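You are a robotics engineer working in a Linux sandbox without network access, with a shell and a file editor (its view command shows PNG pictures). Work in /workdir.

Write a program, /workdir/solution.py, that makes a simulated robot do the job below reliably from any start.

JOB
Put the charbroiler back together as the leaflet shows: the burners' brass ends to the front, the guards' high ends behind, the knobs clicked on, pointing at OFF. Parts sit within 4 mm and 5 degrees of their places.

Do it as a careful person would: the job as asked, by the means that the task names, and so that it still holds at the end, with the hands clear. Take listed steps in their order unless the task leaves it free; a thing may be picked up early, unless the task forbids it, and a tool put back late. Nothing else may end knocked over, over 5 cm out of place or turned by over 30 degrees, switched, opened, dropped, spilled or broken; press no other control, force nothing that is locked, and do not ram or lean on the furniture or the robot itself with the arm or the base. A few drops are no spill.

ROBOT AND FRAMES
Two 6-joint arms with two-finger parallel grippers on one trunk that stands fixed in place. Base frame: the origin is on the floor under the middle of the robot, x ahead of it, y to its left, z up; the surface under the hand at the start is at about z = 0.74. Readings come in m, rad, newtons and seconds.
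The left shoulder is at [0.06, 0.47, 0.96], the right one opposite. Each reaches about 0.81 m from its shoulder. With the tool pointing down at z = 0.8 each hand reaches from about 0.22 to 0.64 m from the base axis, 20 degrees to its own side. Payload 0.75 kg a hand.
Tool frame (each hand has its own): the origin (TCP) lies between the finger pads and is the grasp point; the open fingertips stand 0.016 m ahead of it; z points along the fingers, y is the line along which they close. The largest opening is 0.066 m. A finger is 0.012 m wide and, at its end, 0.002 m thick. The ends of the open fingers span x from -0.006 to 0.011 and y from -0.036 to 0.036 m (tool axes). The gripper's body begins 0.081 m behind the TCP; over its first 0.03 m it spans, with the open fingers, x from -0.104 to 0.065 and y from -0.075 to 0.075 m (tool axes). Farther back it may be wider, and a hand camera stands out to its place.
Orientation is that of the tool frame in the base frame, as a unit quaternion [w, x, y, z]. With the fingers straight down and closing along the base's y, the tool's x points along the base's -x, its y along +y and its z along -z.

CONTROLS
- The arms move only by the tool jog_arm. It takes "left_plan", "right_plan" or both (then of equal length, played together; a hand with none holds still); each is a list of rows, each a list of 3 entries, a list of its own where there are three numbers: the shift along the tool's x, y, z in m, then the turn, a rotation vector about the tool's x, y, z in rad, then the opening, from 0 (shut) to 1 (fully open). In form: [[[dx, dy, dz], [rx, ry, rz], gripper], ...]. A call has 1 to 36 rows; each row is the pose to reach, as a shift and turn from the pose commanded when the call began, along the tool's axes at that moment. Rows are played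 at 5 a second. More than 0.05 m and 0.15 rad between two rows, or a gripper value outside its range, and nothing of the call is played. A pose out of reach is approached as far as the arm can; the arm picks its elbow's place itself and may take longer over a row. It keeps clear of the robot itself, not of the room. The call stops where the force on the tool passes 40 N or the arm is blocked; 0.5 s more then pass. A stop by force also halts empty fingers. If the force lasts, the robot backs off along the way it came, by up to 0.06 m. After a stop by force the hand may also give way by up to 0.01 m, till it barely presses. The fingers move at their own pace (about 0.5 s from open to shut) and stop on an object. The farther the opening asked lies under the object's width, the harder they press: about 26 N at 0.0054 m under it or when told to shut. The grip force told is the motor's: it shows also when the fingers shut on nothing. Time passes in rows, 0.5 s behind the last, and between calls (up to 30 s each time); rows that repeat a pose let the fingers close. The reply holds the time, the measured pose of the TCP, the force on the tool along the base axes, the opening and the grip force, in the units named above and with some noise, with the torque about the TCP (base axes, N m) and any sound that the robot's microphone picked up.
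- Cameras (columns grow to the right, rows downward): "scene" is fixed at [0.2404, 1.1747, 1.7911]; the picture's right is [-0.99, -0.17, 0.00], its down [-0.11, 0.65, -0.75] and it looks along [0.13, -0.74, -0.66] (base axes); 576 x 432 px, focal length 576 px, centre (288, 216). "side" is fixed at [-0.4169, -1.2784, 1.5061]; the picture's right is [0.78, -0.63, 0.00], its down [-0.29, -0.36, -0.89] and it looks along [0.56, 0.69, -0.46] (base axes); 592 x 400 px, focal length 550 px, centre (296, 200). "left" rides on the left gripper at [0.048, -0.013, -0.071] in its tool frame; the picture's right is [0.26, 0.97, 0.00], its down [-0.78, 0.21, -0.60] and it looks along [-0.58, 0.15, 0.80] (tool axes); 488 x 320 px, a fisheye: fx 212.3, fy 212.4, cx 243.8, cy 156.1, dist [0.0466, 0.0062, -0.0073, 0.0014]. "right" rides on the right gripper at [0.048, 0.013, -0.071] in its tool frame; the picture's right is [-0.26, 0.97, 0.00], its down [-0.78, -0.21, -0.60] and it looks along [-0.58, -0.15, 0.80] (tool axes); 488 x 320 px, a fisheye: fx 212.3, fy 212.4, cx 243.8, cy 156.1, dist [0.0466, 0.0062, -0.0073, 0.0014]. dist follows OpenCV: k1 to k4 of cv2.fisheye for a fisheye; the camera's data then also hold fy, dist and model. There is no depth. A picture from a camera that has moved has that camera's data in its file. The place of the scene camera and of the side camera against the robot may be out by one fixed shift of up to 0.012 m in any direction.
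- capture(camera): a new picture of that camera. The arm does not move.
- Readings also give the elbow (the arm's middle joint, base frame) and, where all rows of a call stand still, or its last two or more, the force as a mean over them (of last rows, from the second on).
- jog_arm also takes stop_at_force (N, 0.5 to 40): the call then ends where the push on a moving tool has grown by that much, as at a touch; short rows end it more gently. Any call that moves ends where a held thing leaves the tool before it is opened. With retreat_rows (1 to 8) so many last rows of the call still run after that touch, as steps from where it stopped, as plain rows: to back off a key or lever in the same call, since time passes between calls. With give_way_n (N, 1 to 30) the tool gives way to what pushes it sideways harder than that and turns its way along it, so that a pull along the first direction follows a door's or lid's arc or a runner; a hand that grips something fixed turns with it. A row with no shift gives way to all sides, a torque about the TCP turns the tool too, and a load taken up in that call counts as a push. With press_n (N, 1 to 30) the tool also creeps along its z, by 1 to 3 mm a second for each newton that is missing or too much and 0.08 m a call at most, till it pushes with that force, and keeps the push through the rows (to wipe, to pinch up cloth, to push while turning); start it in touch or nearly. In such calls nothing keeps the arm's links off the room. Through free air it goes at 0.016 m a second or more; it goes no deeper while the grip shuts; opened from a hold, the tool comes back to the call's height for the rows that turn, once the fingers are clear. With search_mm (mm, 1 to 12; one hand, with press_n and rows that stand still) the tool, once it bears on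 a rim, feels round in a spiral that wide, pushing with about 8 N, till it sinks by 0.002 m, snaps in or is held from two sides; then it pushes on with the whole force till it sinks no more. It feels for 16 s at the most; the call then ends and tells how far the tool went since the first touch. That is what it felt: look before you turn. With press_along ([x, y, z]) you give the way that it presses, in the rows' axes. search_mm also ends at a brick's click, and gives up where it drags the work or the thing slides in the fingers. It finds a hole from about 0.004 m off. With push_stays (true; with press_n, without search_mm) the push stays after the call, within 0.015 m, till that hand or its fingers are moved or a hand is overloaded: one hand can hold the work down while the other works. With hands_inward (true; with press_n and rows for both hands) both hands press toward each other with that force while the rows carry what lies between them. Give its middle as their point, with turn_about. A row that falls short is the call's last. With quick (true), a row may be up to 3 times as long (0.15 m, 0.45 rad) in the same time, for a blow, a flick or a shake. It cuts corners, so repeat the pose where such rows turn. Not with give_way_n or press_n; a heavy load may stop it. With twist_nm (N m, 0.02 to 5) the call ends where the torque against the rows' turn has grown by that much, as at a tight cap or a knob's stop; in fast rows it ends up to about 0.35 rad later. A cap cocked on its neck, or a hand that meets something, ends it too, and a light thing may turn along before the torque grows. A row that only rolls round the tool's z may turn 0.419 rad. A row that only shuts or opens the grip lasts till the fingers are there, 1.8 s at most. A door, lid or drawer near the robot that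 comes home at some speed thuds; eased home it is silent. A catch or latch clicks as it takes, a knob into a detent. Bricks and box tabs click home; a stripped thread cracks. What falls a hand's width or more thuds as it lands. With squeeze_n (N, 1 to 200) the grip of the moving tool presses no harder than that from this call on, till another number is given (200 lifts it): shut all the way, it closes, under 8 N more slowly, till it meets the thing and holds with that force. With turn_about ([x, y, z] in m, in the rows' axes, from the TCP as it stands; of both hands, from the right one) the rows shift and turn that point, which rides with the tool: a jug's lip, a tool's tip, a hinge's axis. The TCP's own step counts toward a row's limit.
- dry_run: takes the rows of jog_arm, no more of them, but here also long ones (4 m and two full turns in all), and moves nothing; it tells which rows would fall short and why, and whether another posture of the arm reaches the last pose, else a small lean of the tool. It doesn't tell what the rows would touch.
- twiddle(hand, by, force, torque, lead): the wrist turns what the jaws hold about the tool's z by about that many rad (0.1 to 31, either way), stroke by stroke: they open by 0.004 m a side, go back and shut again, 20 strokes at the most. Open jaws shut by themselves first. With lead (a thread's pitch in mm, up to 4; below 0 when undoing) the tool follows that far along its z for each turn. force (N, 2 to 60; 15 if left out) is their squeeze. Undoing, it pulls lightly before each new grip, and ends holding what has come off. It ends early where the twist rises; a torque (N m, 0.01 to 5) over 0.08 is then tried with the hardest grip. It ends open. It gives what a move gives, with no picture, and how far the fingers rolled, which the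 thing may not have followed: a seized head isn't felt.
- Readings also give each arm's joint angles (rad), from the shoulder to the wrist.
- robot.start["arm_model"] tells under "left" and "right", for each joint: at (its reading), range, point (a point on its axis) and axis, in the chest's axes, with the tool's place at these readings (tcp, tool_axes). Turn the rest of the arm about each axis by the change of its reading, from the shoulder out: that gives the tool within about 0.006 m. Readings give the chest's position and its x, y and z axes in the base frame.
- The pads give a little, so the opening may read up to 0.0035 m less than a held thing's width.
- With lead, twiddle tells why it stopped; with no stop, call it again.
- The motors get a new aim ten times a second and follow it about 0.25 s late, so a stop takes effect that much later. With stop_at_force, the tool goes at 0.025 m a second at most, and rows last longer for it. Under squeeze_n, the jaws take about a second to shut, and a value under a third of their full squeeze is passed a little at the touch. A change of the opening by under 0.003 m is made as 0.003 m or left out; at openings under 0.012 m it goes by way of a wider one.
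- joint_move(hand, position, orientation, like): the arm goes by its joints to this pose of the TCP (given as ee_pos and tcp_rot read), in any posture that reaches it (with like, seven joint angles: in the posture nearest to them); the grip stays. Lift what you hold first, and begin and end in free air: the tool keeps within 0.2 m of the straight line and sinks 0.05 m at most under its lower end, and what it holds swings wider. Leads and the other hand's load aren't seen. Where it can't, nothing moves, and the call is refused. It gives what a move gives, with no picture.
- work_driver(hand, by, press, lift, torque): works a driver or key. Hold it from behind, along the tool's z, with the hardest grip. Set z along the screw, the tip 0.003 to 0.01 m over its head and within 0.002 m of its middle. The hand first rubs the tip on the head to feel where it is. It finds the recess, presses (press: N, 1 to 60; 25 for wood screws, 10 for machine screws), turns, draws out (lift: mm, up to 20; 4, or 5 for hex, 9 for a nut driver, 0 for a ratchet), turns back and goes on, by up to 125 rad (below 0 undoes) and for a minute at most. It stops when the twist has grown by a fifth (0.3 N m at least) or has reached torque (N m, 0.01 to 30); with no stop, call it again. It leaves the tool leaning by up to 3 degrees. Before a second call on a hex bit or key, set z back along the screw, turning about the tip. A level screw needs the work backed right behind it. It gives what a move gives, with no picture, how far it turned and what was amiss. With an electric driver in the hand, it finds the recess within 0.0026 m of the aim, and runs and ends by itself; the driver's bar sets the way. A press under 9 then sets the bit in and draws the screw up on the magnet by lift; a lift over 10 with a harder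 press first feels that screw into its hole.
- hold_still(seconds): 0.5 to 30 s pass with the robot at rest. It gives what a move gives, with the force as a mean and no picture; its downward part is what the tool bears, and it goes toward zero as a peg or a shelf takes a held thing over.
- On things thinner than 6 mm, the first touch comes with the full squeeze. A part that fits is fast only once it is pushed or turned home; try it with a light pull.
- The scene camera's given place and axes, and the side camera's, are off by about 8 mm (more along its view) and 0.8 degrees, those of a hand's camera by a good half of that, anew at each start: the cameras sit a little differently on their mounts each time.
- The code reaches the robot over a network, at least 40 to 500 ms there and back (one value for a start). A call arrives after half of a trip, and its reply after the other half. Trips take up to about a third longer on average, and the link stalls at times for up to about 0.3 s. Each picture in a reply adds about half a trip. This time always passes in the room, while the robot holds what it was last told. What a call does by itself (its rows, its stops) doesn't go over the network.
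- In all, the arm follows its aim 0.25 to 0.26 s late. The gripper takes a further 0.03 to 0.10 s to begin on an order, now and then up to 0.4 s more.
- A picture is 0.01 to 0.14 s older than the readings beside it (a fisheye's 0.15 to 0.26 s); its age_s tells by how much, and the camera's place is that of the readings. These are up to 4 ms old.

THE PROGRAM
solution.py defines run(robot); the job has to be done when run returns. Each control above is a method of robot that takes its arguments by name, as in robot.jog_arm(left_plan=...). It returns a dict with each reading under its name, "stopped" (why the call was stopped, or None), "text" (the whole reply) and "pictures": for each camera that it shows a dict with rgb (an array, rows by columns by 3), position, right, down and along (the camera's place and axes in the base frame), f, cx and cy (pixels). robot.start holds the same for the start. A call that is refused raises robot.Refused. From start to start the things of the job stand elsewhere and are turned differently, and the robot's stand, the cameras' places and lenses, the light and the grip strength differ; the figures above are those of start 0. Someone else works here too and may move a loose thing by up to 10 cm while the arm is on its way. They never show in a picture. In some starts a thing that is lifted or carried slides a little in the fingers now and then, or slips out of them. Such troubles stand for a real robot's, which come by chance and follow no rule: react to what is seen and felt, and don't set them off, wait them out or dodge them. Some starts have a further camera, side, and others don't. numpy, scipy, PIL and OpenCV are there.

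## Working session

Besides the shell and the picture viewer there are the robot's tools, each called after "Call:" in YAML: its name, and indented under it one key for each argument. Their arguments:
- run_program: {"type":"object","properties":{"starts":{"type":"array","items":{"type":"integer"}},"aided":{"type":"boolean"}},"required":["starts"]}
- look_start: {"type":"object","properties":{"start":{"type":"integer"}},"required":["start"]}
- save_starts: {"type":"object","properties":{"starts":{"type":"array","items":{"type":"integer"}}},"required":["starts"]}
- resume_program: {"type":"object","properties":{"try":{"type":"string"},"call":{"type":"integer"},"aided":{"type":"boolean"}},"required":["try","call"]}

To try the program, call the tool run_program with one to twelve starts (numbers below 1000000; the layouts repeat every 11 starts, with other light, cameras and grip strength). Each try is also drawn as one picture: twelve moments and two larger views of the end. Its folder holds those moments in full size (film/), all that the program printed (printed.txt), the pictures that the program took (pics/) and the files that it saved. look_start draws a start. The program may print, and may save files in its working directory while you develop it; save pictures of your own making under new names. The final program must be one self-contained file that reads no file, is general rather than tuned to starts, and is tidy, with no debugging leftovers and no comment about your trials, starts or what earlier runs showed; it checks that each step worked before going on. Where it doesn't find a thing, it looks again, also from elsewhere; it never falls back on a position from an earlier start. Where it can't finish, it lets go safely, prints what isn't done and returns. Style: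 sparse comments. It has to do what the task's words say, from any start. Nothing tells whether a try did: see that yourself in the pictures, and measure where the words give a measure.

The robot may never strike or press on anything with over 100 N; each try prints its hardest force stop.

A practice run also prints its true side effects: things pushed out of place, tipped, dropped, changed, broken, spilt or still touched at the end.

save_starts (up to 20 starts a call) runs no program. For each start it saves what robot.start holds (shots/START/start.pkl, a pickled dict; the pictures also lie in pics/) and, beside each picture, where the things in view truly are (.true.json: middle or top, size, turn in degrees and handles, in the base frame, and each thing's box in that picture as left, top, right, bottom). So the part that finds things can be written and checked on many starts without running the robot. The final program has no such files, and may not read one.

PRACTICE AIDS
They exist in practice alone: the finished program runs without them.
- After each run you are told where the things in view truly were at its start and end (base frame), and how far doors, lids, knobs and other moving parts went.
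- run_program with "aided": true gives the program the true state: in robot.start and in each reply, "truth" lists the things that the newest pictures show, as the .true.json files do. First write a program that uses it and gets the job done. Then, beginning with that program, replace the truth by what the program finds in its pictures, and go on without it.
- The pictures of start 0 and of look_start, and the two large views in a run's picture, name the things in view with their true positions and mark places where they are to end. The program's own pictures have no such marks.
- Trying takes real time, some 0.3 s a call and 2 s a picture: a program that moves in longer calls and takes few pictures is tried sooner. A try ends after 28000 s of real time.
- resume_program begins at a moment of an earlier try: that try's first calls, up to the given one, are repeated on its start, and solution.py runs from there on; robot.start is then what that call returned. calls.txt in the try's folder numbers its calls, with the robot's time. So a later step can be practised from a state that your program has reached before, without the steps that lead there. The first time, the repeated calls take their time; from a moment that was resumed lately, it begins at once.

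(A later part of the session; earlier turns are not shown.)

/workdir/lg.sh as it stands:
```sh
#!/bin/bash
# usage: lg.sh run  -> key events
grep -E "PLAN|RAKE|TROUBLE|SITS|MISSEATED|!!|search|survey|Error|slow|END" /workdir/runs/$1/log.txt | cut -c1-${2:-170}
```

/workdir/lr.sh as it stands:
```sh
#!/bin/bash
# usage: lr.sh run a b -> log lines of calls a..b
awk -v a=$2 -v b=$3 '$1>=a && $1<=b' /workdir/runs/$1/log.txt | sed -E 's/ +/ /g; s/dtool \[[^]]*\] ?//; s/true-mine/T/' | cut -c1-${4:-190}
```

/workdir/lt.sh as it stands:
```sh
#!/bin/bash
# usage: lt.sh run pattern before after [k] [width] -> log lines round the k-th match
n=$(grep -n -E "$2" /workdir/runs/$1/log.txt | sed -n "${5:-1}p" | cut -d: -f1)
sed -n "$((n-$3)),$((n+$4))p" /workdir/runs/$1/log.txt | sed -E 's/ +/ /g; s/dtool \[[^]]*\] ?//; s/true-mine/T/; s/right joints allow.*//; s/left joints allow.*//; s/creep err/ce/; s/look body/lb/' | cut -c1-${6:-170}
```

Call:
run_program:
  starts: [35,41,43,46,47,48]
  aided: true

```text
start 35: the program ran to its end; ended at 2222 s after 1071 calls; force stops 0; side effects: none; picture: runs/030_start35/film.png
truly, at the start (base frame, m): tube burner middle [0.272, 0.256, 0.752], turned 3.0 degrees; flame radiant middle [0.53, 0.305, 0.753], turned 0.0 degrees; tube burner middle [0.367, 0.326, 0.752], turned 20.0 degrees; flame radiant middle [0.615, 0.333, 0.753], turned 5.0 degrees; tube burner middle [0.46, 0.319, 0.752], turned 3.0 degrees; flame radiant middle [0.692, 0.31, 0.753], turned 0.0 degrees; cast iron grate middle [0.33, -0.361, 0.752], turned 2.0 degrees; cast iron grate middle [0.431, -0.349, 0.752], turned -5.0 degrees; cast iron grate middle [0.529, -0.345, 0.752], turned 1.0 degrees; cast iron grate middle [0.628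, -0.352, 0.752], turned -5.0 degrees; cast iron grate middle [0.762, -0.427, 0.752], turned 26.0 degrees; splash guard middle [0.468, 0.497, 0.781], turned -85.0 degrees; splash guard middle [0.473, 0.629, 0.781], turned 111.0 degrees; grease trough middle [0.663, -0.637, 0.76], turned -1.0 degrees; gas knob middle [0.323, -0.551, 0.755], turned -104.0 degrees; gas knob middle [0.456, -0.526, 0.755], turned -109.0 degrees
truly, at the end (base frame, m): flame radiant middle [0.57, 0.08, 0.835], turned 90.0 degrees; tube burner middle [0.569, -0.121, 0.802], turned -90.0 degrees; flame radiant middle [0.569, -0.119, 0.835], turned -90.0 degrees; tube burner middle [0.569, -0.02, 0.802], turned -90.0 degrees; flame radiant middle [0.571, -0.02, 0.835], turned -90.0 degrees; cast iron grate middle [0.57, -0.14, 0.868], turned 91.0 degrees; cast iron grate middle [0.57, 0.1, 0.868], turned -90.0 degrees; cast iron grate middle [0.571, -0.081, 0.868], turned -90.0 degrees; cast iron grate middle [0.571, 0.041, 0.868], turned 90.0 degrees; cast iron grate middle [0.571, -0.019, 0.868], turned 90.0 degrees; splash guard middle [0.571, -0.179, 0.927], turned -90.0 degrees; splash guard middle [0.571, 0.139, 0.927], turned -90.0 degrees; grease trough middle [0.403, -0.019, 0.82], turned 90.0 degrees; gas knob middle [0.338, -0.12, 0.836], turned -90.0 degrees; gas knob middle [0.338, 0.08, 0.836], turned -91.0 degrees; gas knob middle [0.338, -0.02, 0.836], turned -90.0 degrees
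a grate has swung in the fingers
all parts are in place
seated 335213 calls 1071 sim 2222 cpu 294

start 41: the program ran to its end; ended at 2619 s after 1064 calls; force stops 0; side effects: none; picture: runs/030_start41/film.png
truly, at the start (base frame, m): tube burner middle [0.307, 0.322, 0.752], turned 2.0 degrees; flame radiant middle [0.522, 0.364, 0.753], turned -5.0 degrees; tube burner middle [0.387, 0.345, 0.752], turned -4.0 degrees; flame radiant middle [0.604, 0.335, 0.753], turned 3.0 degrees; tube burner middle [0.45, 0.371, 0.752], turned 3.0 degrees; flame radiant middle [0.699, 0.343, 0.753], turned 6.0 degrees; cast iron grate middle [0.281, -0.293, 0.752], turned 164.0 degrees; cast iron grate middle [0.414, -0.3, 0.752], turned -3.0 degrees; cast iron grate middle [0.511, -0.307, 0.752], turned -5.0 degrees; cast iron grate middle [0.641, -0.29, 0.752], turned -164.0 degrees; cast iron grate middle [0.769, -0.313, 0.752], turned 9.0 degrees; splash guard middle [0.528, 0.516, 0.781], turned -90.0 degrees; splash guard middle [0.544, 0.64, 0.781], turned -130.0 degrees; grease trough middle [0.654, -0.486, 0.76], turned 176.0 degrees; gas knob middle [0.364, -0.475, 0.755], turned -72.0 degrees; gas knob middle [0.494, -0.55, 0.755], turned -112.0 degrees
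truly, at the end (base frame, m): tube burner middle [0.57, 0.029, 0.802], turned -90.0 degrees; tube burner middle [0.569, 0.129, 0.802], turned -90.0 degrees; flame radiant middle [0.57, 0.128, 0.835], turned 90.0 degrees; tube burner middle [0.569, -0.071, 0.802], turned -90.0 degrees; flame radiant middle [0.57, 0.031, 0.835], turned 90.0 degrees; cast iron grate middle [0.571, -0.032, 0.868], turned -90.0 degrees; cast iron grate middle [0.571, -0.091, 0.868], turned -90.0 degrees; cast iron grate middle [0.571, 0.151, 0.868], turned 90.0 degrees; cast iron grate middle [0.571, 0.092, 0.868], turned -90.0 degrees; cast iron grate middle [0.57, 0.032, 0.868], turned 90.0 degrees; splash guard middle [0.572, 0.189, 0.927], turned -90.0 degrees; splash guard middle [0.571, -0.129, 0.927], turned -90.0 degrees; grease trough middle [0.404, 0.032, 0.82], turned -90.0 degrees; gas knob middle [0.338, -0.07, 0.836], turned -90.0 degrees; gas knob middle [0.338, 0.03, 0.836], turned -90.0 degrees; gas knob middle [0.408, -0.045, 0.827], turned 177.0 degrees
a burner slipped out of the fingers
a radiant slipped out of the fingers
a radiant slipped out of the fingers
a grate is not where it was seen
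a knob slipped out of the fingers
a knob may lie unseen on the charbroiler
not done: knobs
seated 335212 calls 1064 sim 2619 cpu 391

start 43: the program ran to its end; ended at 2058 s after 999 calls; force stops 0; side effects: none; picture: runs/030_start43/film.png
truly, at the start (base frame, m): tube burner middle [0.253, 0.328, 0.752], turned 21.0 degrees; flame radiant middle [0.476, 0.312, 0.753], turned -5.0 degrees; tube burner middle [0.33, 0.31, 0.752], turned 0.0 degrees; flame radiant middle [0.565, 0.293, 0.753], turned 4.0 degrees; tube burner middle [0.395, 0.317, 0.752], turned 9.0 degrees; flame radiant middle [0.661, 0.279, 0.753], turned 1.0 degrees; cast iron grate middle [0.231, -0.341, 0.752], turned 10.0 degrees; cast iron grate middle [0.361, -0.356, 0.752], turned 8.0 degrees; cast iron grate middle [0.483, -0.349, 0.752], turned -2.0 degrees; cast iron grate middle [0.56, -0.36, 0.752], turned 0.0 degrees; cast iron grate middle [0.745, -0.377, 0.752], turned 53.0 degrees; splash guard middle [0.384, 0.483, 0.781], turned -92.0 degrees; splash guard middle [0.501, 0.576, 0.781], turned -92.0 degrees; grease trough middle [0.528, -0.652, 0.76], turned -165.0 degrees; gas knob middle [0.297, -0.572, 0.755], turned -158.0 degrees; gas knob middle [0.384, -0.552, 0.755], turned -92.0 degrees
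truly, at the end (base frame, m): tube burner middle [0.519, -0.12, 0.802], turned -90.0 degrees; flame radiant middle [0.521, 0.078, 0.835], turned 90.0 degrees; tube burner middle [0.521, -0.02, 0.802], turned -90.0 degrees; flame radiant middle [0.52, -0.12, 0.835], turned -90.0 degrees; tube burner middle [0.521, 0.081, 0.802], turned -90.0 degrees; flame radiant middle [0.52, -0.019, 0.835], turned 90.0 degrees; cast iron grate middle [0.521, -0.139, 0.868], turned -90.0 degrees; cast iron grate middle [0.521, 0.101, 0.868], turned -90.0 degrees; cast iron grate middle [0.521, -0.08, 0.868], turned -90.0 degrees; cast iron grate middle [0.52, 0.04, 0.868], turned 90.0 degrees; cast iron grate middle [0.521, -0.02, 0.868], turned 90.0 degrees; splash guard middle [0.522, 0.139, 0.927], turned -90.0 degrees; splash guard middle [0.521, -0.179, 0.927], turned -90.0 degrees; grease trough middle [0.356, 0.007, 0.831], turned -90.0 degrees; gas knob middle [0.297, -0.572, 0.755], turned -158.0 degrees; gas knob middle [0.384, -0.552, 0.755], turned -92.0 degrees
a grate slipped out of the fingers
a trough keeps catching at a side
a trough is not where it was seen
the fingers missed a trough
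the fingers missed a trough
a trough is not where it was seen
a trough may lie unseen on the charbroiler
not done: troughs, knobs
seated 335200 calls 999 sim 2058 cpu 392

start 46: the program ran to its end; ended at 2193 s after 1003 calls; force stops 1, the hardest at 40 N; side effects: none; picture: runs/030_start46/film.png
truly, at the start (base frame, m): tube burner middle [0.272, 0.256, 0.752], turned 3.0 degrees; flame radiant middle [0.53, 0.305, 0.753], turned 0.0 degrees; tube burner middle [0.367, 0.326, 0.752], turned 20.0 degrees; flame radiant middle [0.615, 0.333, 0.753], turned 5.0 degrees; tube burner middle [0.46, 0.319, 0.752], turned 3.0 degrees; flame radiant middle [0.692, 0.31, 0.753], turned 0.0 degrees; cast iron grate middle [0.33, -0.361, 0.752], turned 2.0 degrees; cast iron grate middle [0.431, -0.349, 0.752], turned -5.0 degrees; cast iron grate middle [0.529, -0.345, 0.752], turned 1.0 degrees; cast iron grate middle [0.628, -0.352, 0.752], turned -5.0 degrees; cast iron grate middle [0.762, -0.427, 0.752], turned 26.0 degrees; splash guard middle [0.468, 0.497, 0.781], turned -85.0 degrees; splash guard middle [0.473, 0.629, 0.781], turned 111.0 degrees; grease trough middle [0.663, -0.637, 0.76], turned -1.0 degrees; gas knob middle [0.323, -0.551, 0.755], turned -104.0 degrees; gas knob middle [0.456, -0.526, 0.755], turned -109.0 degrees
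truly, at the end (base frame, m): tube burner middle [0.57, 0.081, 0.802], turned -90.0 degrees; flame radiant middle [0.57, 0.08, 0.835], turned 90.0 degrees; tube burner middle [0.57, -0.119, 0.802], turned -90.0 degrees; flame radiant middle [0.57, -0.119, 0.835], turned -90.0 degrees; tube burner middle [0.569, -0.02, 0.802], turned -90.0 degrees; flame radiant middle [0.571, -0.021, 0.835], turned -90.0 degrees; cast iron grate middle [0.571, -0.141, 0.868], turned 90.0 degrees; cast iron grate middle [0.571, 0.099, 0.868], turned -90.0 degrees; cast iron grate middle [0.571, -0.081, 0.868], turned -90.0 degrees; cast iron grate middle [0.57, 0.039, 0.868], turned -90.0 degrees; cast iron grate middle [0.571, -0.019, 0.868], turned 90.0 degrees; splash guard middle [0.571, -0.179, 0.927], turned -90.0 degrees; splash guard middle [0.571, 0.139, 0.927], turned -90.0 degrees; grease trough middle [0.403, -0.02, 0.82], turned 90.0 degrees; gas knob middle [0.338, -0.12, 0.836], turned -90.0 degrees; gas knob middle [0.338, -0.02, 0.836], turned -90.0 degrees
the right arm met something
all parts are in place
seated 335213 calls 1003 sim 2193 cpu 296

start 47: the program ran to its end; ended at 471 s after 172 calls; force stops 1, the hardest at 40 N; side effects: none; picture: runs/030_start47/film.png
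truly, at the start (base frame, m): tube burner middle [0.25, 0.279, 0.752], turned 4.0 degrees; flame radiant middle [0.479, 0.31, 0.753], turned -4.0 degrees; tube burner middle [0.338, 0.29, 0.752], turned 7.0 degrees; flame radiant middle [0.562, 0.313, 0.753], turned 3.0 degrees; tube burner middle [0.4, 0.328, 0.752], turned -5.0 degrees; flame radiant middle [0.7, 0.314, 0.753], turned -170.0 degrees; cast iron grate middle [0.246, -0.357, 0.752], turned 9.0 degrees; cast iron grate middle [0.382, -0.367, 0.752], turned 5.0 degrees; cast iron grate middle [0.475, -0.338, 0.752], turned 1.0 degrees; cast iron grate middle [0.586, -0.339, 0.752], turned -2.0 degrees; cast iron grate middle [0.75, -0.237, 0.752], turned -178.0 degrees; splash guard middle [0.456, 0.466, 0.781], turned -92.0 degrees; splash guard middle [0.403, 0.566, 0.781], turned -107.0 degrees; grease trough middle [0.67, -0.588, 0.76], turned -28.0 degrees; gas knob middle [0.287, -0.523, 0.755], turned 56.0 degrees; gas knob middle [0.362, -0.54, 0.755], turned -63.0 degrees
truly, at the end (base frame, m): tube burner middle [0.522, 0.076, 0.823], turned -99.0 degrees; flame radiant middle [0.479, 0.31, 0.753], turned -4.0 degrees; tube burner middle [0.338, 0.29, 0.752], turned 7.0 degrees; flame radiant middle [0.562, 0.313, 0.753], turned 3.0 degrees; tube burner middle [0.4, 0.328, 0.752], turned -5.0 degrees; flame radiant middle [0.7, 0.314, 0.753], turned -170.0 degrees; cast iron grate middle [0.246, -0.357, 0.752], turned 9.0 degrees; cast iron grate middle [0.382, -0.367, 0.752], turned 5.0 degrees; cast iron grate middle [0.475, -0.338, 0.752], turned 1.0 degrees; cast iron grate middle [0.586, -0.339, 0.752], turned -2.0 degrees; cast iron grate middle [0.75, -0.237, 0.752], turned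 -178.0 degrees; splash guard middle [0.456, 0.466, 0.781], turned -92.0 degrees; splash guard middle [0.403, 0.566, 0.781], turned -107.0 degrees; grease trough middle [0.67, -0.588, 0.76], turned -28.0 degrees; gas knob middle [0.287, -0.523, 0.755], turned 56.0 degrees; gas knob middle [0.362, -0.54, 0.755], turned -63.0 degrees
the left arm met something
a burner is not where it was set down
a burner may lie unseen on the charbroiler
not done: burners, radiants, grates, guards, troughs, knobs
seated 000000 calls 172 sim 471 cpu 209

start 48: the program ran to its end; ended at 2389 s after 1019 calls; force stops 0; side effects: none; picture: runs/030_start48/film.png
truly, at the start (base frame, m): tube burner middle [0.266, 0.234, 0.752], turned -9.0 degrees; flame radiant middle [0.516, 0.248, 0.753], turned -2.0 degrees; tube burner middle [0.35, 0.264, 0.752], turned -10.0 degrees; flame radiant middle [0.609, 0.263, 0.753], turned -2.0 degrees; tube burner middle [0.435, 0.287, 0.752], turned 6.0 degrees; flame radiant middle [0.684, 0.277, 0.753], turned 3.0 degrees; cast iron grate middle [0.319, -0.398, 0.752], turned -14.0 degrees; cast iron grate middle [0.436, -0.408, 0.752], turned -5.0 degrees; cast iron grate middle [0.525, -0.411, 0.752], turned 0.0 degrees; cast iron grate middle [0.607, -0.384, 0.752], turned -3.0 degrees; cast iron grate middle [0.771, -0.473, 0.752], turned 153.0 degrees; splash guard middle [0.516, 0.425, 0.781], turned -93.0 degrees; splash guard middle [0.523, 0.554, 0.781], turned -98.0 degrees; grease trough middle [0.442, -0.672, 0.76], turned -166.0 degrees; gas knob middle [0.325, -0.561, 0.755], turned -91.0 degrees; gas knob middle [0.412, -0.587, 0.755], turned 176.0 degrees
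truly, at the end (base frame, m): tube burner middle [0.571, 0.031, 0.802], turned -90.0 degrees; flame radiant middle [0.57, -0.17, 0.835], turned -90.0 degrees; tube burner middle [0.569, -0.169, 0.802], turned -90.0 degrees; flame radiant middle [0.57, 0.029, 0.835], turned 90.0 degrees; tube burner middle [0.571, -0.07, 0.802], turned -90.0 degrees; flame radiant middle [0.571, -0.07, 0.835], turned -90.0 degrees; cast iron grate middle [0.571, -0.19, 0.868], turned 90.0 degrees; cast iron grate middle [0.571, 0.049, 0.868], turned 91.0 degrees; cast iron grate middle [0.571, -0.13, 0.868], turned -90.0 degrees; cast iron grate middle [0.571, -0.01, 0.868], turned -90.0 degrees; cast iron grate middle [0.571, -0.071, 0.868], turned 90.0 degrees; splash guard middle [0.571, -0.229, 0.927], turned -90.0 degrees; splash guard middle [0.571, 0.089, 0.927], turned -90.0 degrees; grease trough middle [0.404, -0.068, 0.82], turned -90.0 degrees; gas knob middle [0.338, -0.17, 0.836], turned -90.0 degrees; gas knob middle [0.338, 0.03, 0.836], turned -90.0 degrees
a guard is not where it was seen
a guard is not where it was seen
all parts are in place
seated 335213 calls 1019 sim 2389 cpu 334
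```

```bash
cd /workdir && ./lt.sh 030_start47 "met something" 42 30 1 200
```

```text
sed: invalid option -- '6'
Usage: sed [OPTION]... {script-only-if-no-other-script} [input-file]...

  -n, --quiet, --silent
                 suppress automatic printing of pattern space
      --debug
                 annotate program execution
  -e script, --expression=script
                 add the script to the commands to be executed
  -f script-file, --file=script-file
                 add the contents of script-file to the commands to be executed
  --follow-symlinks
                 follow symlinks when processing in place
  -i[SUFFIX], --in-place[=SUFFIX]
                 edit files in place (makes backup if SUFFIX supplied)
  -l N, --line-length=N
                 specify the desired line-wrap length for the 'l' command
  --posix
                 disable all GNU extensions.
  -E, -r, --regexp-extended
                 use extended regular expressions in the script
                 (for portability use POSIX -E).
  -s, --separate
                 consider files as separate rather than as a single,
                 continuous long stream.
      --sandbox
                 operate in sandbox mode (disable e/r/w commands).
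  -u, --unbuffered
                 load minimal amounts of data from the input files and flush
                 the output buffers more often
  -z, --null-data
                 separate lines by NUL characters
      --help     display this help and exit
      --version  output version information and exit

If no -e, --expression, -f, or --file option is given, then the first
non-option argument is taken as the sed script to interpret.  All
remaining arguments are names of input files; if no input files are
specified, then the standard input is read.

GNU sed home page: <https://www.gnu.org/software/sed/>.
General help using GNU software: <https://www.gnu.org/gethelp/>.
```

```bash
cd /workdir && ./lr.sh 030_start47 0 110 230 | head -70; cat runs/030_start47/calls.txt | sed -n 52,75p | cut -c1-150
```

```text
 48 search 17 found; missing {} 
 48 survey {} body [517.8 -16.5] 0.57 cpu 85
 48 W [ 1.7 2.1 0. 0. 0. -0.6] rms 0.5 true body [519.3 -19.4] 0.02
 48 PLAN burner [245. 280. 740.] cost 4.3 0.6s seat 1 l p-30 r20 o0 w24 t0 z0 op3.5 h50 | l p-30 r20 o0 w24 t0 z0 op2.5 h46
 51 look body n0 s0.00 
 51 measure burner True n146 s0.85 d [2.3 1.9 0. 0. 0. 0.1] T [-3.2 -2.1 0. ] yaw -0.2
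 52 creep err [ 0.7 0.2 -0.6] [-0.7 -0.4 0.3]
 53 look body n0 s0.00 
 53 measure burner True n214 s0.69 d [-0.4 -0.2 0. 0. 0. 0. ] T [-2.8 -1.8 0. ] yaw -0.2
 54 creep err [-0.1 0.1 0.1] [-0.4 -0.1 -0.2]
 58 creep err [1.2 0.2 1.5] [ 0.6 -0.1 -0.3]
 59 fingers 0.0 -> 22.6 F33 moved [ 0.1 0.1 0.1 -0.1 0.1 0. ]
 60 creep err [-1.7 0.3 -0. ] [ 0.4 0.3 -0.2]
 61 creep err [-0. -0.9 0.4] [ 0.7 0.7 -0.1]
 62 look body n0 s0.00 | load s0.60/3 d[ 0.7 0. 0.2 0.5 0.6 -0.4] T [-2.6 -2.2 -1. ] yaw -0.3
 62 PLAN burner [243. 281. 790.] cost 1.8 0.2s seat 1 l p-30 r21 o1 w24 t0 z0 op2.5 h46
 65 look body n265 s0.70 | load s0.49/12 d[ 0.9 -0.1 0.4 -2.7 0.4 1.6] | x-3.3 y-1.0,0.1 z43.7,41.3 T [ 1.7 -1. -0.8] yaw -0.3
 66 creep err [-0.7 0.2 -0.6] [-0.3 -0. 0.5]
 67 look body n301 s0.68 | load s0.47/3 d[-0.2 -0.1 0. -0.6 -0.4 0.6] | x-4.3 y-0.3,0.1 z44.4,36.9 T [ 1.4 -1. 0. ] yaw -0.1
 68 creep err [-0.2 1.1 -1.5] [-0.6 -0.6 -0.1]
 69 creep err [-3.5 -2. -0.7] [ 0. -0.3 0.3]
 70 creep err [-0.7 0. -0.4] [ 0.2 -0.1 0.1]
 71 creep err [-0.5 -0.7 -1.4] [ 0.9 0.3 -0.2]
 72 look body n189 s0.69 | load s0.44/3 d[-0.4 -0. 0.6 -0.9 1.8 0.9] | x1.0 y-0.6,-0.1 z24.9,17.7 T [ 0.1 -0.3 0.4] yaw 0.8
 76 creep err [ 1. -0.9 1.4] [-0.1 0. -0.6]
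 77 look body n180 s0.72 | load s0.45/3 d[-0.1 -0. 0.1 0.1 -0.1 0. ] | x0.7 y0.2,-2.0 z15.8,16.1 T [ 0.9 -1.3 -0.3] yaw 0.6
 81 creep err [0.8 0.1 1.7] [ 0. -0.1 -0.2]
 82 look body n179 s0.70 | load s0.46/3 d[ 0.1 -0. -0.1 0. 0. 0. ] | x0.4 y0.1,-0.5 z16.0,16.0 T [ 0.2 -0.9 -0.3] yaw 0.1
 83 creep err [ 1.8 -1.1 13.8] [ 0.2 -0.2 -0.7]
 84 look body n176 s0.70 | load s0.48/3 d[-0. -0. 0.1 0. -0. 0. ] | x1.3 y0.1,-2.5 z15.0,16.0 T [ 0.4 -0.9 0.2] yaw 0.7
 85 creep err [-0.8 -4.3 5.2] [-1.2 -0. 0.3]
 86 creep err [ 0.2 1.7 -0.8] [ 0.6 0.3 -0.1]
 87 creep err [ 2. -2.5 10.3] [ 1.6 -1.7 -1.6]
 88 look body n150 s0.71 | load s0.45/3 d[-0.1 -0.1 -0.2 -1. 1.4 0.3] | x1.0 y-0.9,-3.9 z10.8,12.6 T [ 0.7 -1.2 0. ] yaw 0.8
 89 !! jog_arm stopped in row 8 (left hand): the force on the tool passed its limit at 40 N (the readings are from after the stop); the commanded pose is now the measured one left joints allow a turn about the tool's z of: [4.189,
 89 TROUBLE the left arm met something
 90 creep err [-0.2 0.4 -9.3] [0.8 0.9 0. ]
 90 PLAN burner [516. 67. 840.] cost 10.6 0.1s seat 1 l p-34 r14 o1 w24 t0 z22 op3.5 h24
 93 look body n455 s0.69 | load s0.42/3 d[ 1.8 -0.4 1. -6. 1. 4.3] | x2.7 y-10.5,-9.3 z23.2,17.2 T [ 1.5 -0.8 -0.4] yaw -0.4
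 93 PLAN burner [520. 74. 831.] cost inf 0.1s seat None 
 93 PLAN burner [520. 74. 831.] cost inf 0.1s seat None 
 93 PLAN burner [520. 74. 831.] cost inf 0.1s seat None 
 93 PLAN burner [520. 74. 831.] cost inf 0.1s seat None 
 94 creep err [-0.9 1.1 -6.5] [0.2 0.4 0.3]
 96 creep err [-2.4 -1.4 -3.4] [-0. 0.8 -0.6]
 97 look body n813 s0.63 
 97 measure burner False n185 s0.28 d [0. 0. 0. 0. 0. 0.] T [ 0.5 5. -6.9] yaw -9.7
 97 TROUBLE a burner is not where it was set down
 98 creep err [-0.8 -0.8 0.2] [ 0.3 0. -0.1]
 101 look body n749 s0.66 
 103 look body n578 s0.57 
 105 look body n1525 s0.54 
 107 look body n971 s0.53 
 109 look body n1035 s0.53 
52 158.7 s jog_arm
53 159.0 s capture
54 160.8 s jog_arm
55 162.6 s jog_arm
56 163.9 s jog_arm
57 165.4 s jog_arm
58 166.9 s jog_arm
59 168.5 s jog_arm
60 170.6 s jog_arm
61 173.4 s jog_arm
62 173.8 s capture
63 183.1 s jog_arm
64 187.2 s jog_arm
65 187.6 s capture
66 191.4 s jog_arm
67 191.7 s capture
68 194.2 s jog_arm
69 196.5 s jog_arm
70 198.1 s jog_arm
71 200.0 s jog_arm
72 200.3 s capture
73 203.2 s jog_arm
74 205.5 s jog_arm
75 206.8 s jog_arm
```

```bash
cd /workdir && cat t15.py | tail -25; python3 t15.py 030_start47:62 030_start47:65 030_start47:82 030_start47:88 030_start47:93 030_start47:97
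```

```text
exec(open('off.py').read())
import sys
K={k.name:k for k in KINDS}
def get(run,n):
    return next(d for d in pickle.load(open('runs/%s/dump.pkl'%run,'rb')) if d['n']==n)
def panel(d,gamma=0.6,s=1.5,overlay=True):
    pic=Picture(d['raw']); im=(255*(pic.rgb/255)**gamma).astype(np.uint8); im=cv2.resize(im,None,fx=s,fy=s,interpolation=cv2.INTER_CUBIC)
    if overlay:
      for i,(k,T,seat) in enumerate(d['parts']):
        if norm(T[:3,3]-d['camera'][:3,3])>.3: continue
        E=Edges(pic,K[k].shape,inv(d['camera'])@T,spacing=7)
        for u in E.uv: cv2.circle(im,tuple(int(x) for x in ((u+.5)*s-.5).round()),1,(0,255,0) if i==d['load'] else (0,200,255),-1)
    cv2.putText(im,str(d['n']),(5,20),0,.7,(255,255,0),2)
    return im
if __name__=='__main__':
    ims=[panel(get(*(a.split(':')[0],int(a.split(':')[1])))) for a in sys.argv[1:]]
    if len(ims)%2: ims.append(0*ims[0])
    cv2.imwrite('view/a.png',np.vstack([np.hstack(ims[i:i+2]) for i in range(0,len(ims),2)])[...,::-1])
```

View /workdir/view/a.png

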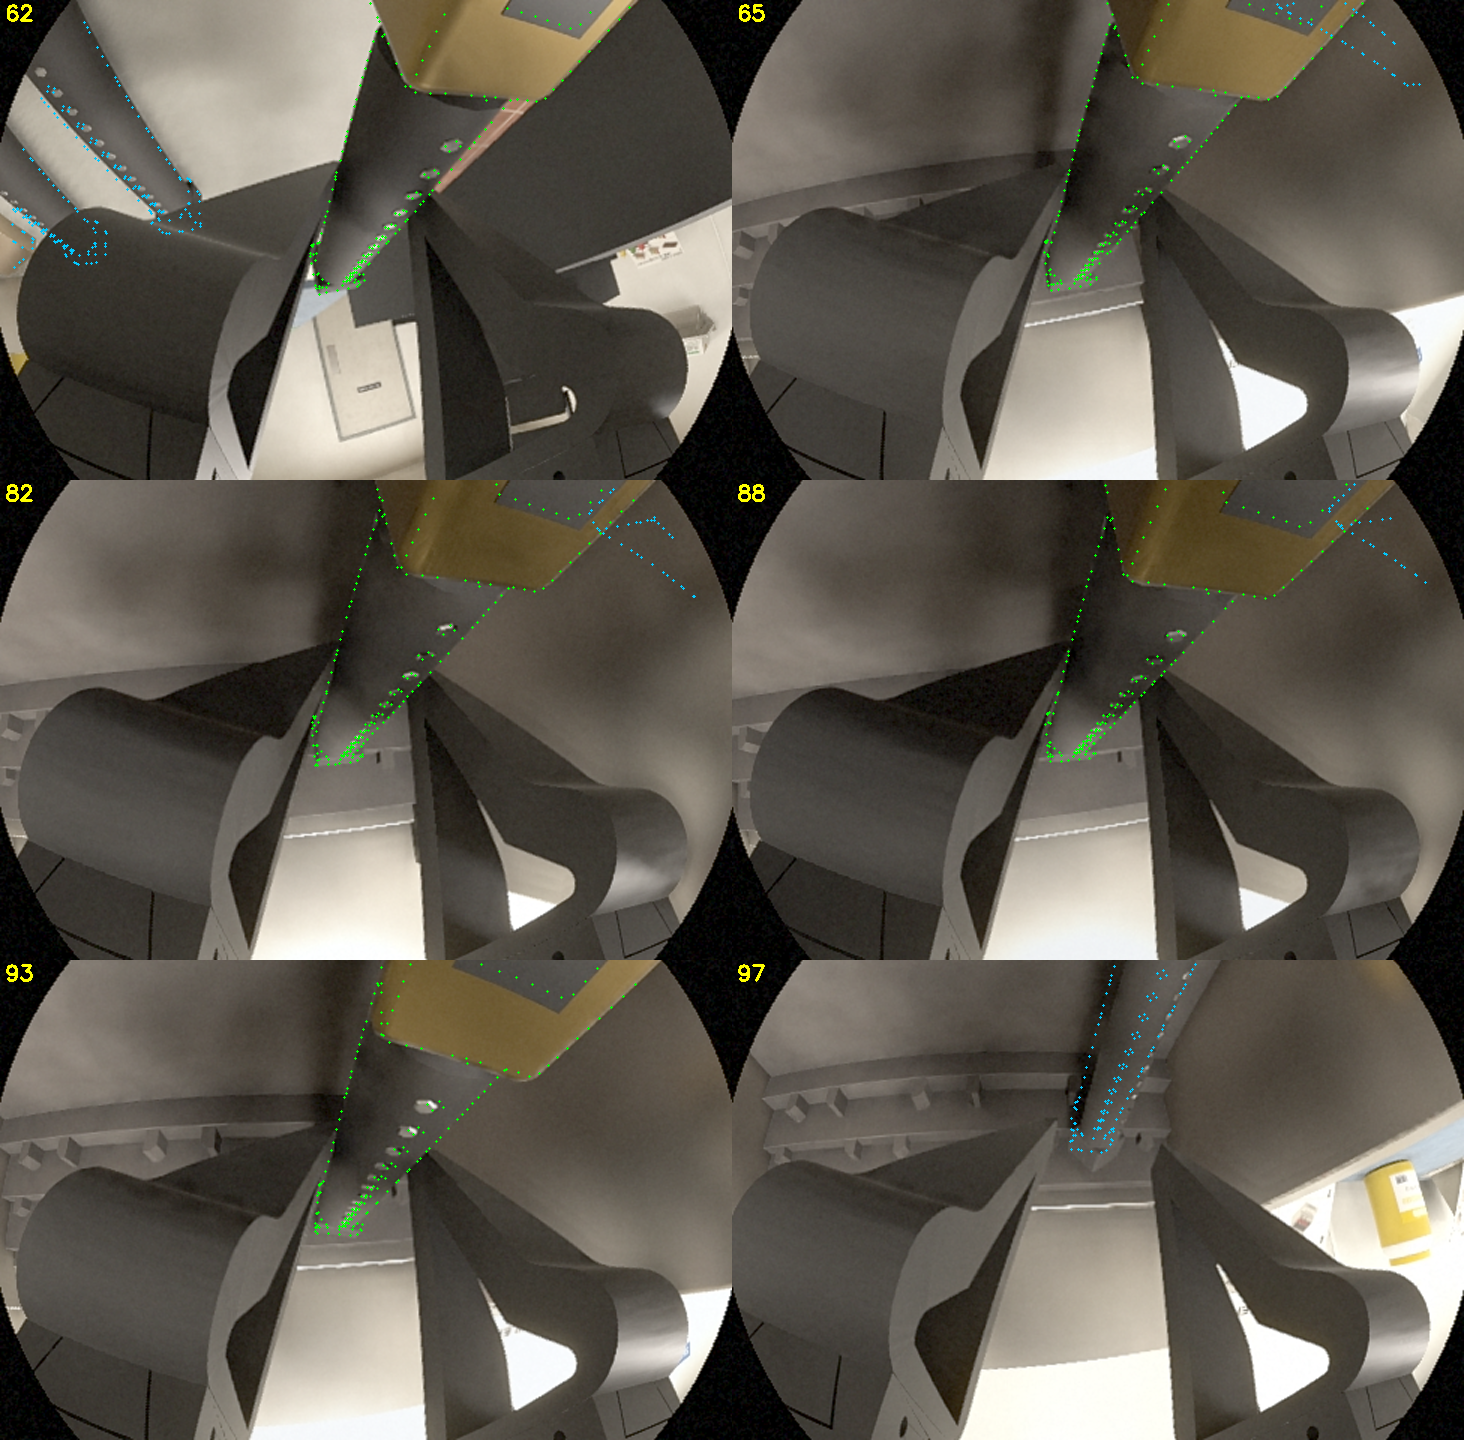

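```bash
cd /workdir && ./lt.sh 030_start43 "PLAN trough" 0 62 1 190 | grep -v "^ *[0-9]* ce" | head -70
```

```text
 785 PLAN trough [ 535. -650. 740.] cost 0.6 0.2s seat 0 r p0 r0 o-54 w2 t0 z0 op7.0 h50 | r p0 r0 o-54 w2 t0 z0 op7.0 h54
 788 lb n0 s0.00 
 788 measure trough True n418 s0.59 d [0.4 2. 0. 0. 0. 0.5] T [-0.5 -0.7 0. ] yaw -0.4
 790 lb n0 s0.00 
 790 measure trough True n422 s0.61 d [-0.5 -0.5 0. 0. 0. -0.2] T [ 0. -0.2 0. ] yaw -0.2
 794 fingers 0.0 -> 2.4 F33 moved [-0. -0.3 0.3 0.1 0.1 -0. ]
 797 lb n0 s0.00 | load s0.54/3 d[ 0.6 0.1 0.9 0.1 -1. -0.2] T [ 0.3 -0.4 -0.2] yaw -0.3
 797 PLAN trough [ 537. -650. 791.] cost 0.0 0.1s seat 0 r p1 r0 o-53 w2 t0 z0 op7.0 h54
 800 lb n370 s0.70 | load s0.56/3 d[-0.4 -0. 0.5 -0.5 4.1 -0.2] | x-2.9 y4.7,5.1 z57.2,42.4 T [-1.6 -0.3 0.5] yaw -0.1
 800 PLAN trough [352. -20. 850.] cost 0.0 0.1s seat 0 r p-3 r-0 o-54 w2 t0 z0 op7.0 h54
 802 lb n359 s0.72 | load s0.54/3 d[-0.1 -0.2 -0.2 -0.1 -0.1 0.3] | x0.0 y5.3,4.5 z55.1,55.3 T [-1. -0.4 1.1] yaw 0.3
 804 lb n353 s0.64 | load s0.52/3 d[ 3.4 0.1 -0.3 -0.1 -0.8 -0.1] | x-3.4 y5.8,5.5 z44.3,46.9 T [ 1.7 -1. 0.7] yaw 0.1
 806 lb n349 s0.64 | load s0.51/3 d[ 1.7 0.1 -0.4 -0.1 -0.1 0. ] | x-2.2 y5.7,6.1 z42.1,43.1 T [ 3.4 -1.6 -0.3] yaw -0.1
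 809 lb n337 s0.66 | load s0.53/3 d[ 1.1 -0.2 1.3 0.4 1.7 0.1] | x-2.2 y4.0,4.0 z44.4,37.9 T [ 4.6 -0.8 2.2] yaw 0.0
 812 lb n335 s0.67 | load s0.48/3 d[ 1.5 0.1 -0.2 0.1 0.3 -0. ] | x-1.7 y4.5,5.1 z45.7,42.8 T [ 6.5 -0.4 3.1] yaw -0.1
 814 lb n263 s0.62 | load s0.43/3 d[ 1.4 -0.1 -0.1 0.1 -0.2 0. ] | x-1.0 y5.2,4.9 z30.0,30.6 T [ 8.1 -0.7 3. ] yaw 0.2
 818 lb n259 s0.60 | load s0.42/3 d[1.2 0. 0.7 0. 3. 0.1] | x-2.6 y0.8,0.3 z23.7,15.4 T [ 9.9 -0.2 5.8] yaw 0.2
 821 lb n290 s0.56 | load s0.42/3 d[ 2.3 0.1 -0.6 0.1 1.5 -0.1] | x-2.3 y-0.3,-0.1 z24.7,20.6 T [12. -0.5 7.7] yaw -0.0
 826 lb n282 s0.60 | load s0.40/3 d[ 1.7 0. -0.6 -0. 0.7 0.1] | x-1.9 y-0.7,-0.5 z25.3,21.9 T [13.6 0. 7.7] yaw 0.0
 830 lb n285 s0.58 | load s0.43/3 d[ 1. -0.2 -1.4 -0.2 -7. -0.2] | x3.0 y-0.2,0.6 z18.9,41.9 T [13.4 -0.7 2. ] yaw -0.2
 832 lb n266 s0.57 | load s0.38/3 d[-1. 0.5 0.8 0.4 -5.1 0.2] | x4.2 y-0.5,-1.1 z6.8,26.1 T [11.7 0.1 -0.1] yaw 0.2
 836 lb n276 s0.61 | load s0.43/3 d[-2.7 -0.3 -1.5 -0.1 -3.6 -0.1] | x5.1 y0.4,-0.1 z9.0,20.2 T [10.1 -0.5 1.7] yaw 0.2
 836 TROUBLE a trough keeps catching at a side
 837 PLAN trough [358. -13. 857.] cost 3.0 0.2s seat 0 r p7 r-0 o-43 w2 t0 z0 op7.0 h54
 839 lb n288 s0.70 | load s0.42/3 d[ 1.3 0. -0.4 -0.7 -2. 0. ] | x0.5 y7.2,6.0 z52.1,58.9 T [10.3 0.2 -2.2] yaw 0.4
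 844 lb n321 s0.71 | load s0.38/3 d[-0.9 -0.2 0.3 0.1 0.1 -0.1] | x-0.1 y5.1,5.5 z43.3,41.8 T [10. -1.1 -1.2] yaw -0.1
 846 lb n248 s0.78 | load s0.42/3 d[1.9 0. 0.3 0.1 0.1 0. ] | x-1.8 y5.0,4.8 z33.0,29.6 T [11.5 -0.6 -2. ] yaw 0.1
 850 lb n249 s0.69 | load s0.43/3 d[ 4.4 0.1 1.1 0.5 -0.4 -0.1] | x-3.4 y-0.7,0.3 z23.1,23.5 T [16.5 -0.8 0. ] yaw -0.2
 852 lb n254 s0.66 | load s0.42/3 d[ 1.6 -0.2 1.2 -0.2 2.3 0.3] | x-3.2 y0.2,-1.0 z24.9,16.8 T [18.5 -0.1 2.5] yaw 0.4
 856 lb n254 s0.75 | load s0.42/3 d[ 2.5 0. 0. -0.1 -0.2 -0.1] | x-2.5 y-0.5,0.3 z25.2,26.4 T [20.7 -0.5 2.5] yaw -0.2
 858 lb n240 s0.77 | load s0.41/3 d[ 2. 0.2 -0.5 0.4 -3.3 -0. ] | x0.4 y-0.9,0.1 z18.8,31.6 T [21.9 -0.5 0.1] yaw -0.2
 860 lb n270 s0.61 | load s0.41/3 d[ 0.1 0.1 1.7 -0.4 0.4 0.2] | x-0.4 y0.5,-1.4 z12.4,12.4 T [23.4 -0.8 4.9] yaw -0.4
 866 lb n537 s0.60 
 866 measure trough True n350 s0.49 d [ 0.6 4.7 30.4 -3.1 -6.1 0.7] T [ 27.5 -8.8 -19. ] yaw -0.8
```

```bash
cd /workdir && ./lt.sh 030_start41 "knob slipped" 24 14 1 190; ./lg.sh 030_start41 | grep -E "TROUBLE|search"
```

```text
 958 !! jog_arm stopped in row 4 (right hand): it sank and bears again, or is held from two sides; the commanded pose is now the measured one 
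 959 lb n536 s0.61 | load s0.64/3 d[-0.1 0.1 -0.3 -1. 0.1 0.1] | x0.2 y0.2,-0.2 z0.7,-0.2 T [ 0.1 -0.2 1. ] yaw 0.5
 961 ce [-0.1 0.5 -2.7] [-0.1 0.5 0.3]
 962 ce [0.7 0.3 1.7] [-0.3 0.3 0. ]
 965 lb n758 s0.63 
 965 measure knob True n210 s0.75 d [-0. 0.1 0.5 0.3 0.7 -0.8] T [0.5 0.2 0.7] yaw 0.8
 965 SITS knob [-0. 0.1 0. 0. 0. -0.8] T [0.6 0.1 1.2] yaw 0.8
 965 PLAN knob [ 455. -477. 740.] cost 2.6 0.1s seat 1 r p32 r0 o-0 w33 t0 z0 op7.0 h50 | r p32 r0 o-0 w33 t0 z0 op7.0 h25
 970 lb n0 s0.00 
 970 measure knob True n178 s0.84 d [ 0.8 0.9 0. 0. 0. -40.8] true: none near
 970 PLAN knob [ 456. -476. 740.] cost 2.6 0.1s seat 1 r p-40 r0 o-0 w33 t0 z0 op7.0 h50 | r p-40 r0 o-0 w33 t0 z0 op7.0 h25
 973 lb n152 s0.75 
 973 measure knob True n152 s0.73 d [-0.4 -0.8 0. 0. 0. 1.5] true: none near
 974 ce [1.8 2.1 3.9] [-0.1 -0.1 0.9]
 975 lb n136 s0.71 
 975 measure knob True n228 s0.74 d [-0.4 -0.4 0. 0. 0. 0. ] true: none near
 977 ce [ 0.4 -0.6 1. ] [1. 0.5 0.1]
 981 ce [ 0.7 -0.2 -0.3] [0.7 0.2 0.3]
 982 fingers 0.0 -> 32.9 F29 moved [ 0.1 0.3 -0.3 -0.1 0.1 0.3]
 983 ce [0.3 0.6 1.2] [1.1 0.6 0.3]
 984 ce [-0.3 -0.1 0.5] [1. 0.6 0.5]
 985 lb n168 s0.76 | load s0.71/3 d[ 6.8 0.3 8.4 -0. 8.2 0. ] true: none near
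 985 PLAN knob [ 452. -479. 780.] cost 0.5 0.1s seat 1 r p-48 r-0 o0 w33 t0 z0 op7.0 h25
 987 !! jog_arm stopped in row 6 (right hand): the held thing left the tool; the commanded pose is now the measured one 
 987 TROUBLE a knob slipped out of the fingers
 991 lb n741 s0.67 
 993 lb n421 s0.72 
 997 lb n626 s0.48 
1001 lb n680 s0.66 
1003 lb n342 s0.56 
1005 lb n558 s0.69 
1007 lb n406 s0.59 
1007 search 0 found; missing {'knob': 1} []
1007 search near []
1010 lb n761 s0.60 
1012 lb n587 s0.59 
1014 lb n493 s0.56 
1016 lb n131 s0.50 
1018 lb n190 s0.58 
  48 search 17 found; missing {} 
  61 TROUBLE a burner slipped out of the fingers
  74 search 1 found; missing {} [('burner', array([304., 322.]), 'true-mine [-0.3 -0.3  0. ] yaw -0.2')]
  74 search near [('burner', array([304., 322., 740.]), True, 'true-mine [-0.3 -0.3  0. ] yaw -0.2')]
 259 TROUBLE a radiant slipped out of the fingers
 272 search 1 found; missing {} [('radiant', array([523., 363.]), 'true-mine [ 0.2  0.3 -0.4] yaw -0.1')]
 272 search near [('radiant', array([523., 363., 740.]), True, 'true-mine [ 0.2  0.3 -0.4] yaw -0.1')]
 285 TROUBLE a radiant slipped out of the fingers
 302 search 1 found; missing {} [('radiant', array([489., 300.]), 'true-mine [ 0.1 -0.1 -0.4] yaw 0.0')]
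 302 search near [('radiant', array([489., 300., 740.]), True, 'true-mine [ 0.1 -0.1 -0.4] yaw 0.0')]
 412 TROUBLE a grate is not where it was seen
 424 search near [('grate', array([ 316., -370.,  740.]), True, 'true-mine [0.3 0.6 0.2] yaw -0.1')]
 987 TROUBLE a knob slipped out of the fingers
1007 search 0 found; missing {'knob': 1} []
1007 search near []
1063 search 0 found; missing {'knob': 1} []
1063 search near []
1063 search 0 found; missing {'knob': 1} []
```

```bash
cd /workdir && python3 t15.py 030_start43:797 030_start43:802 030_start43:806 030_start43:818
```

```text
(no output)
```

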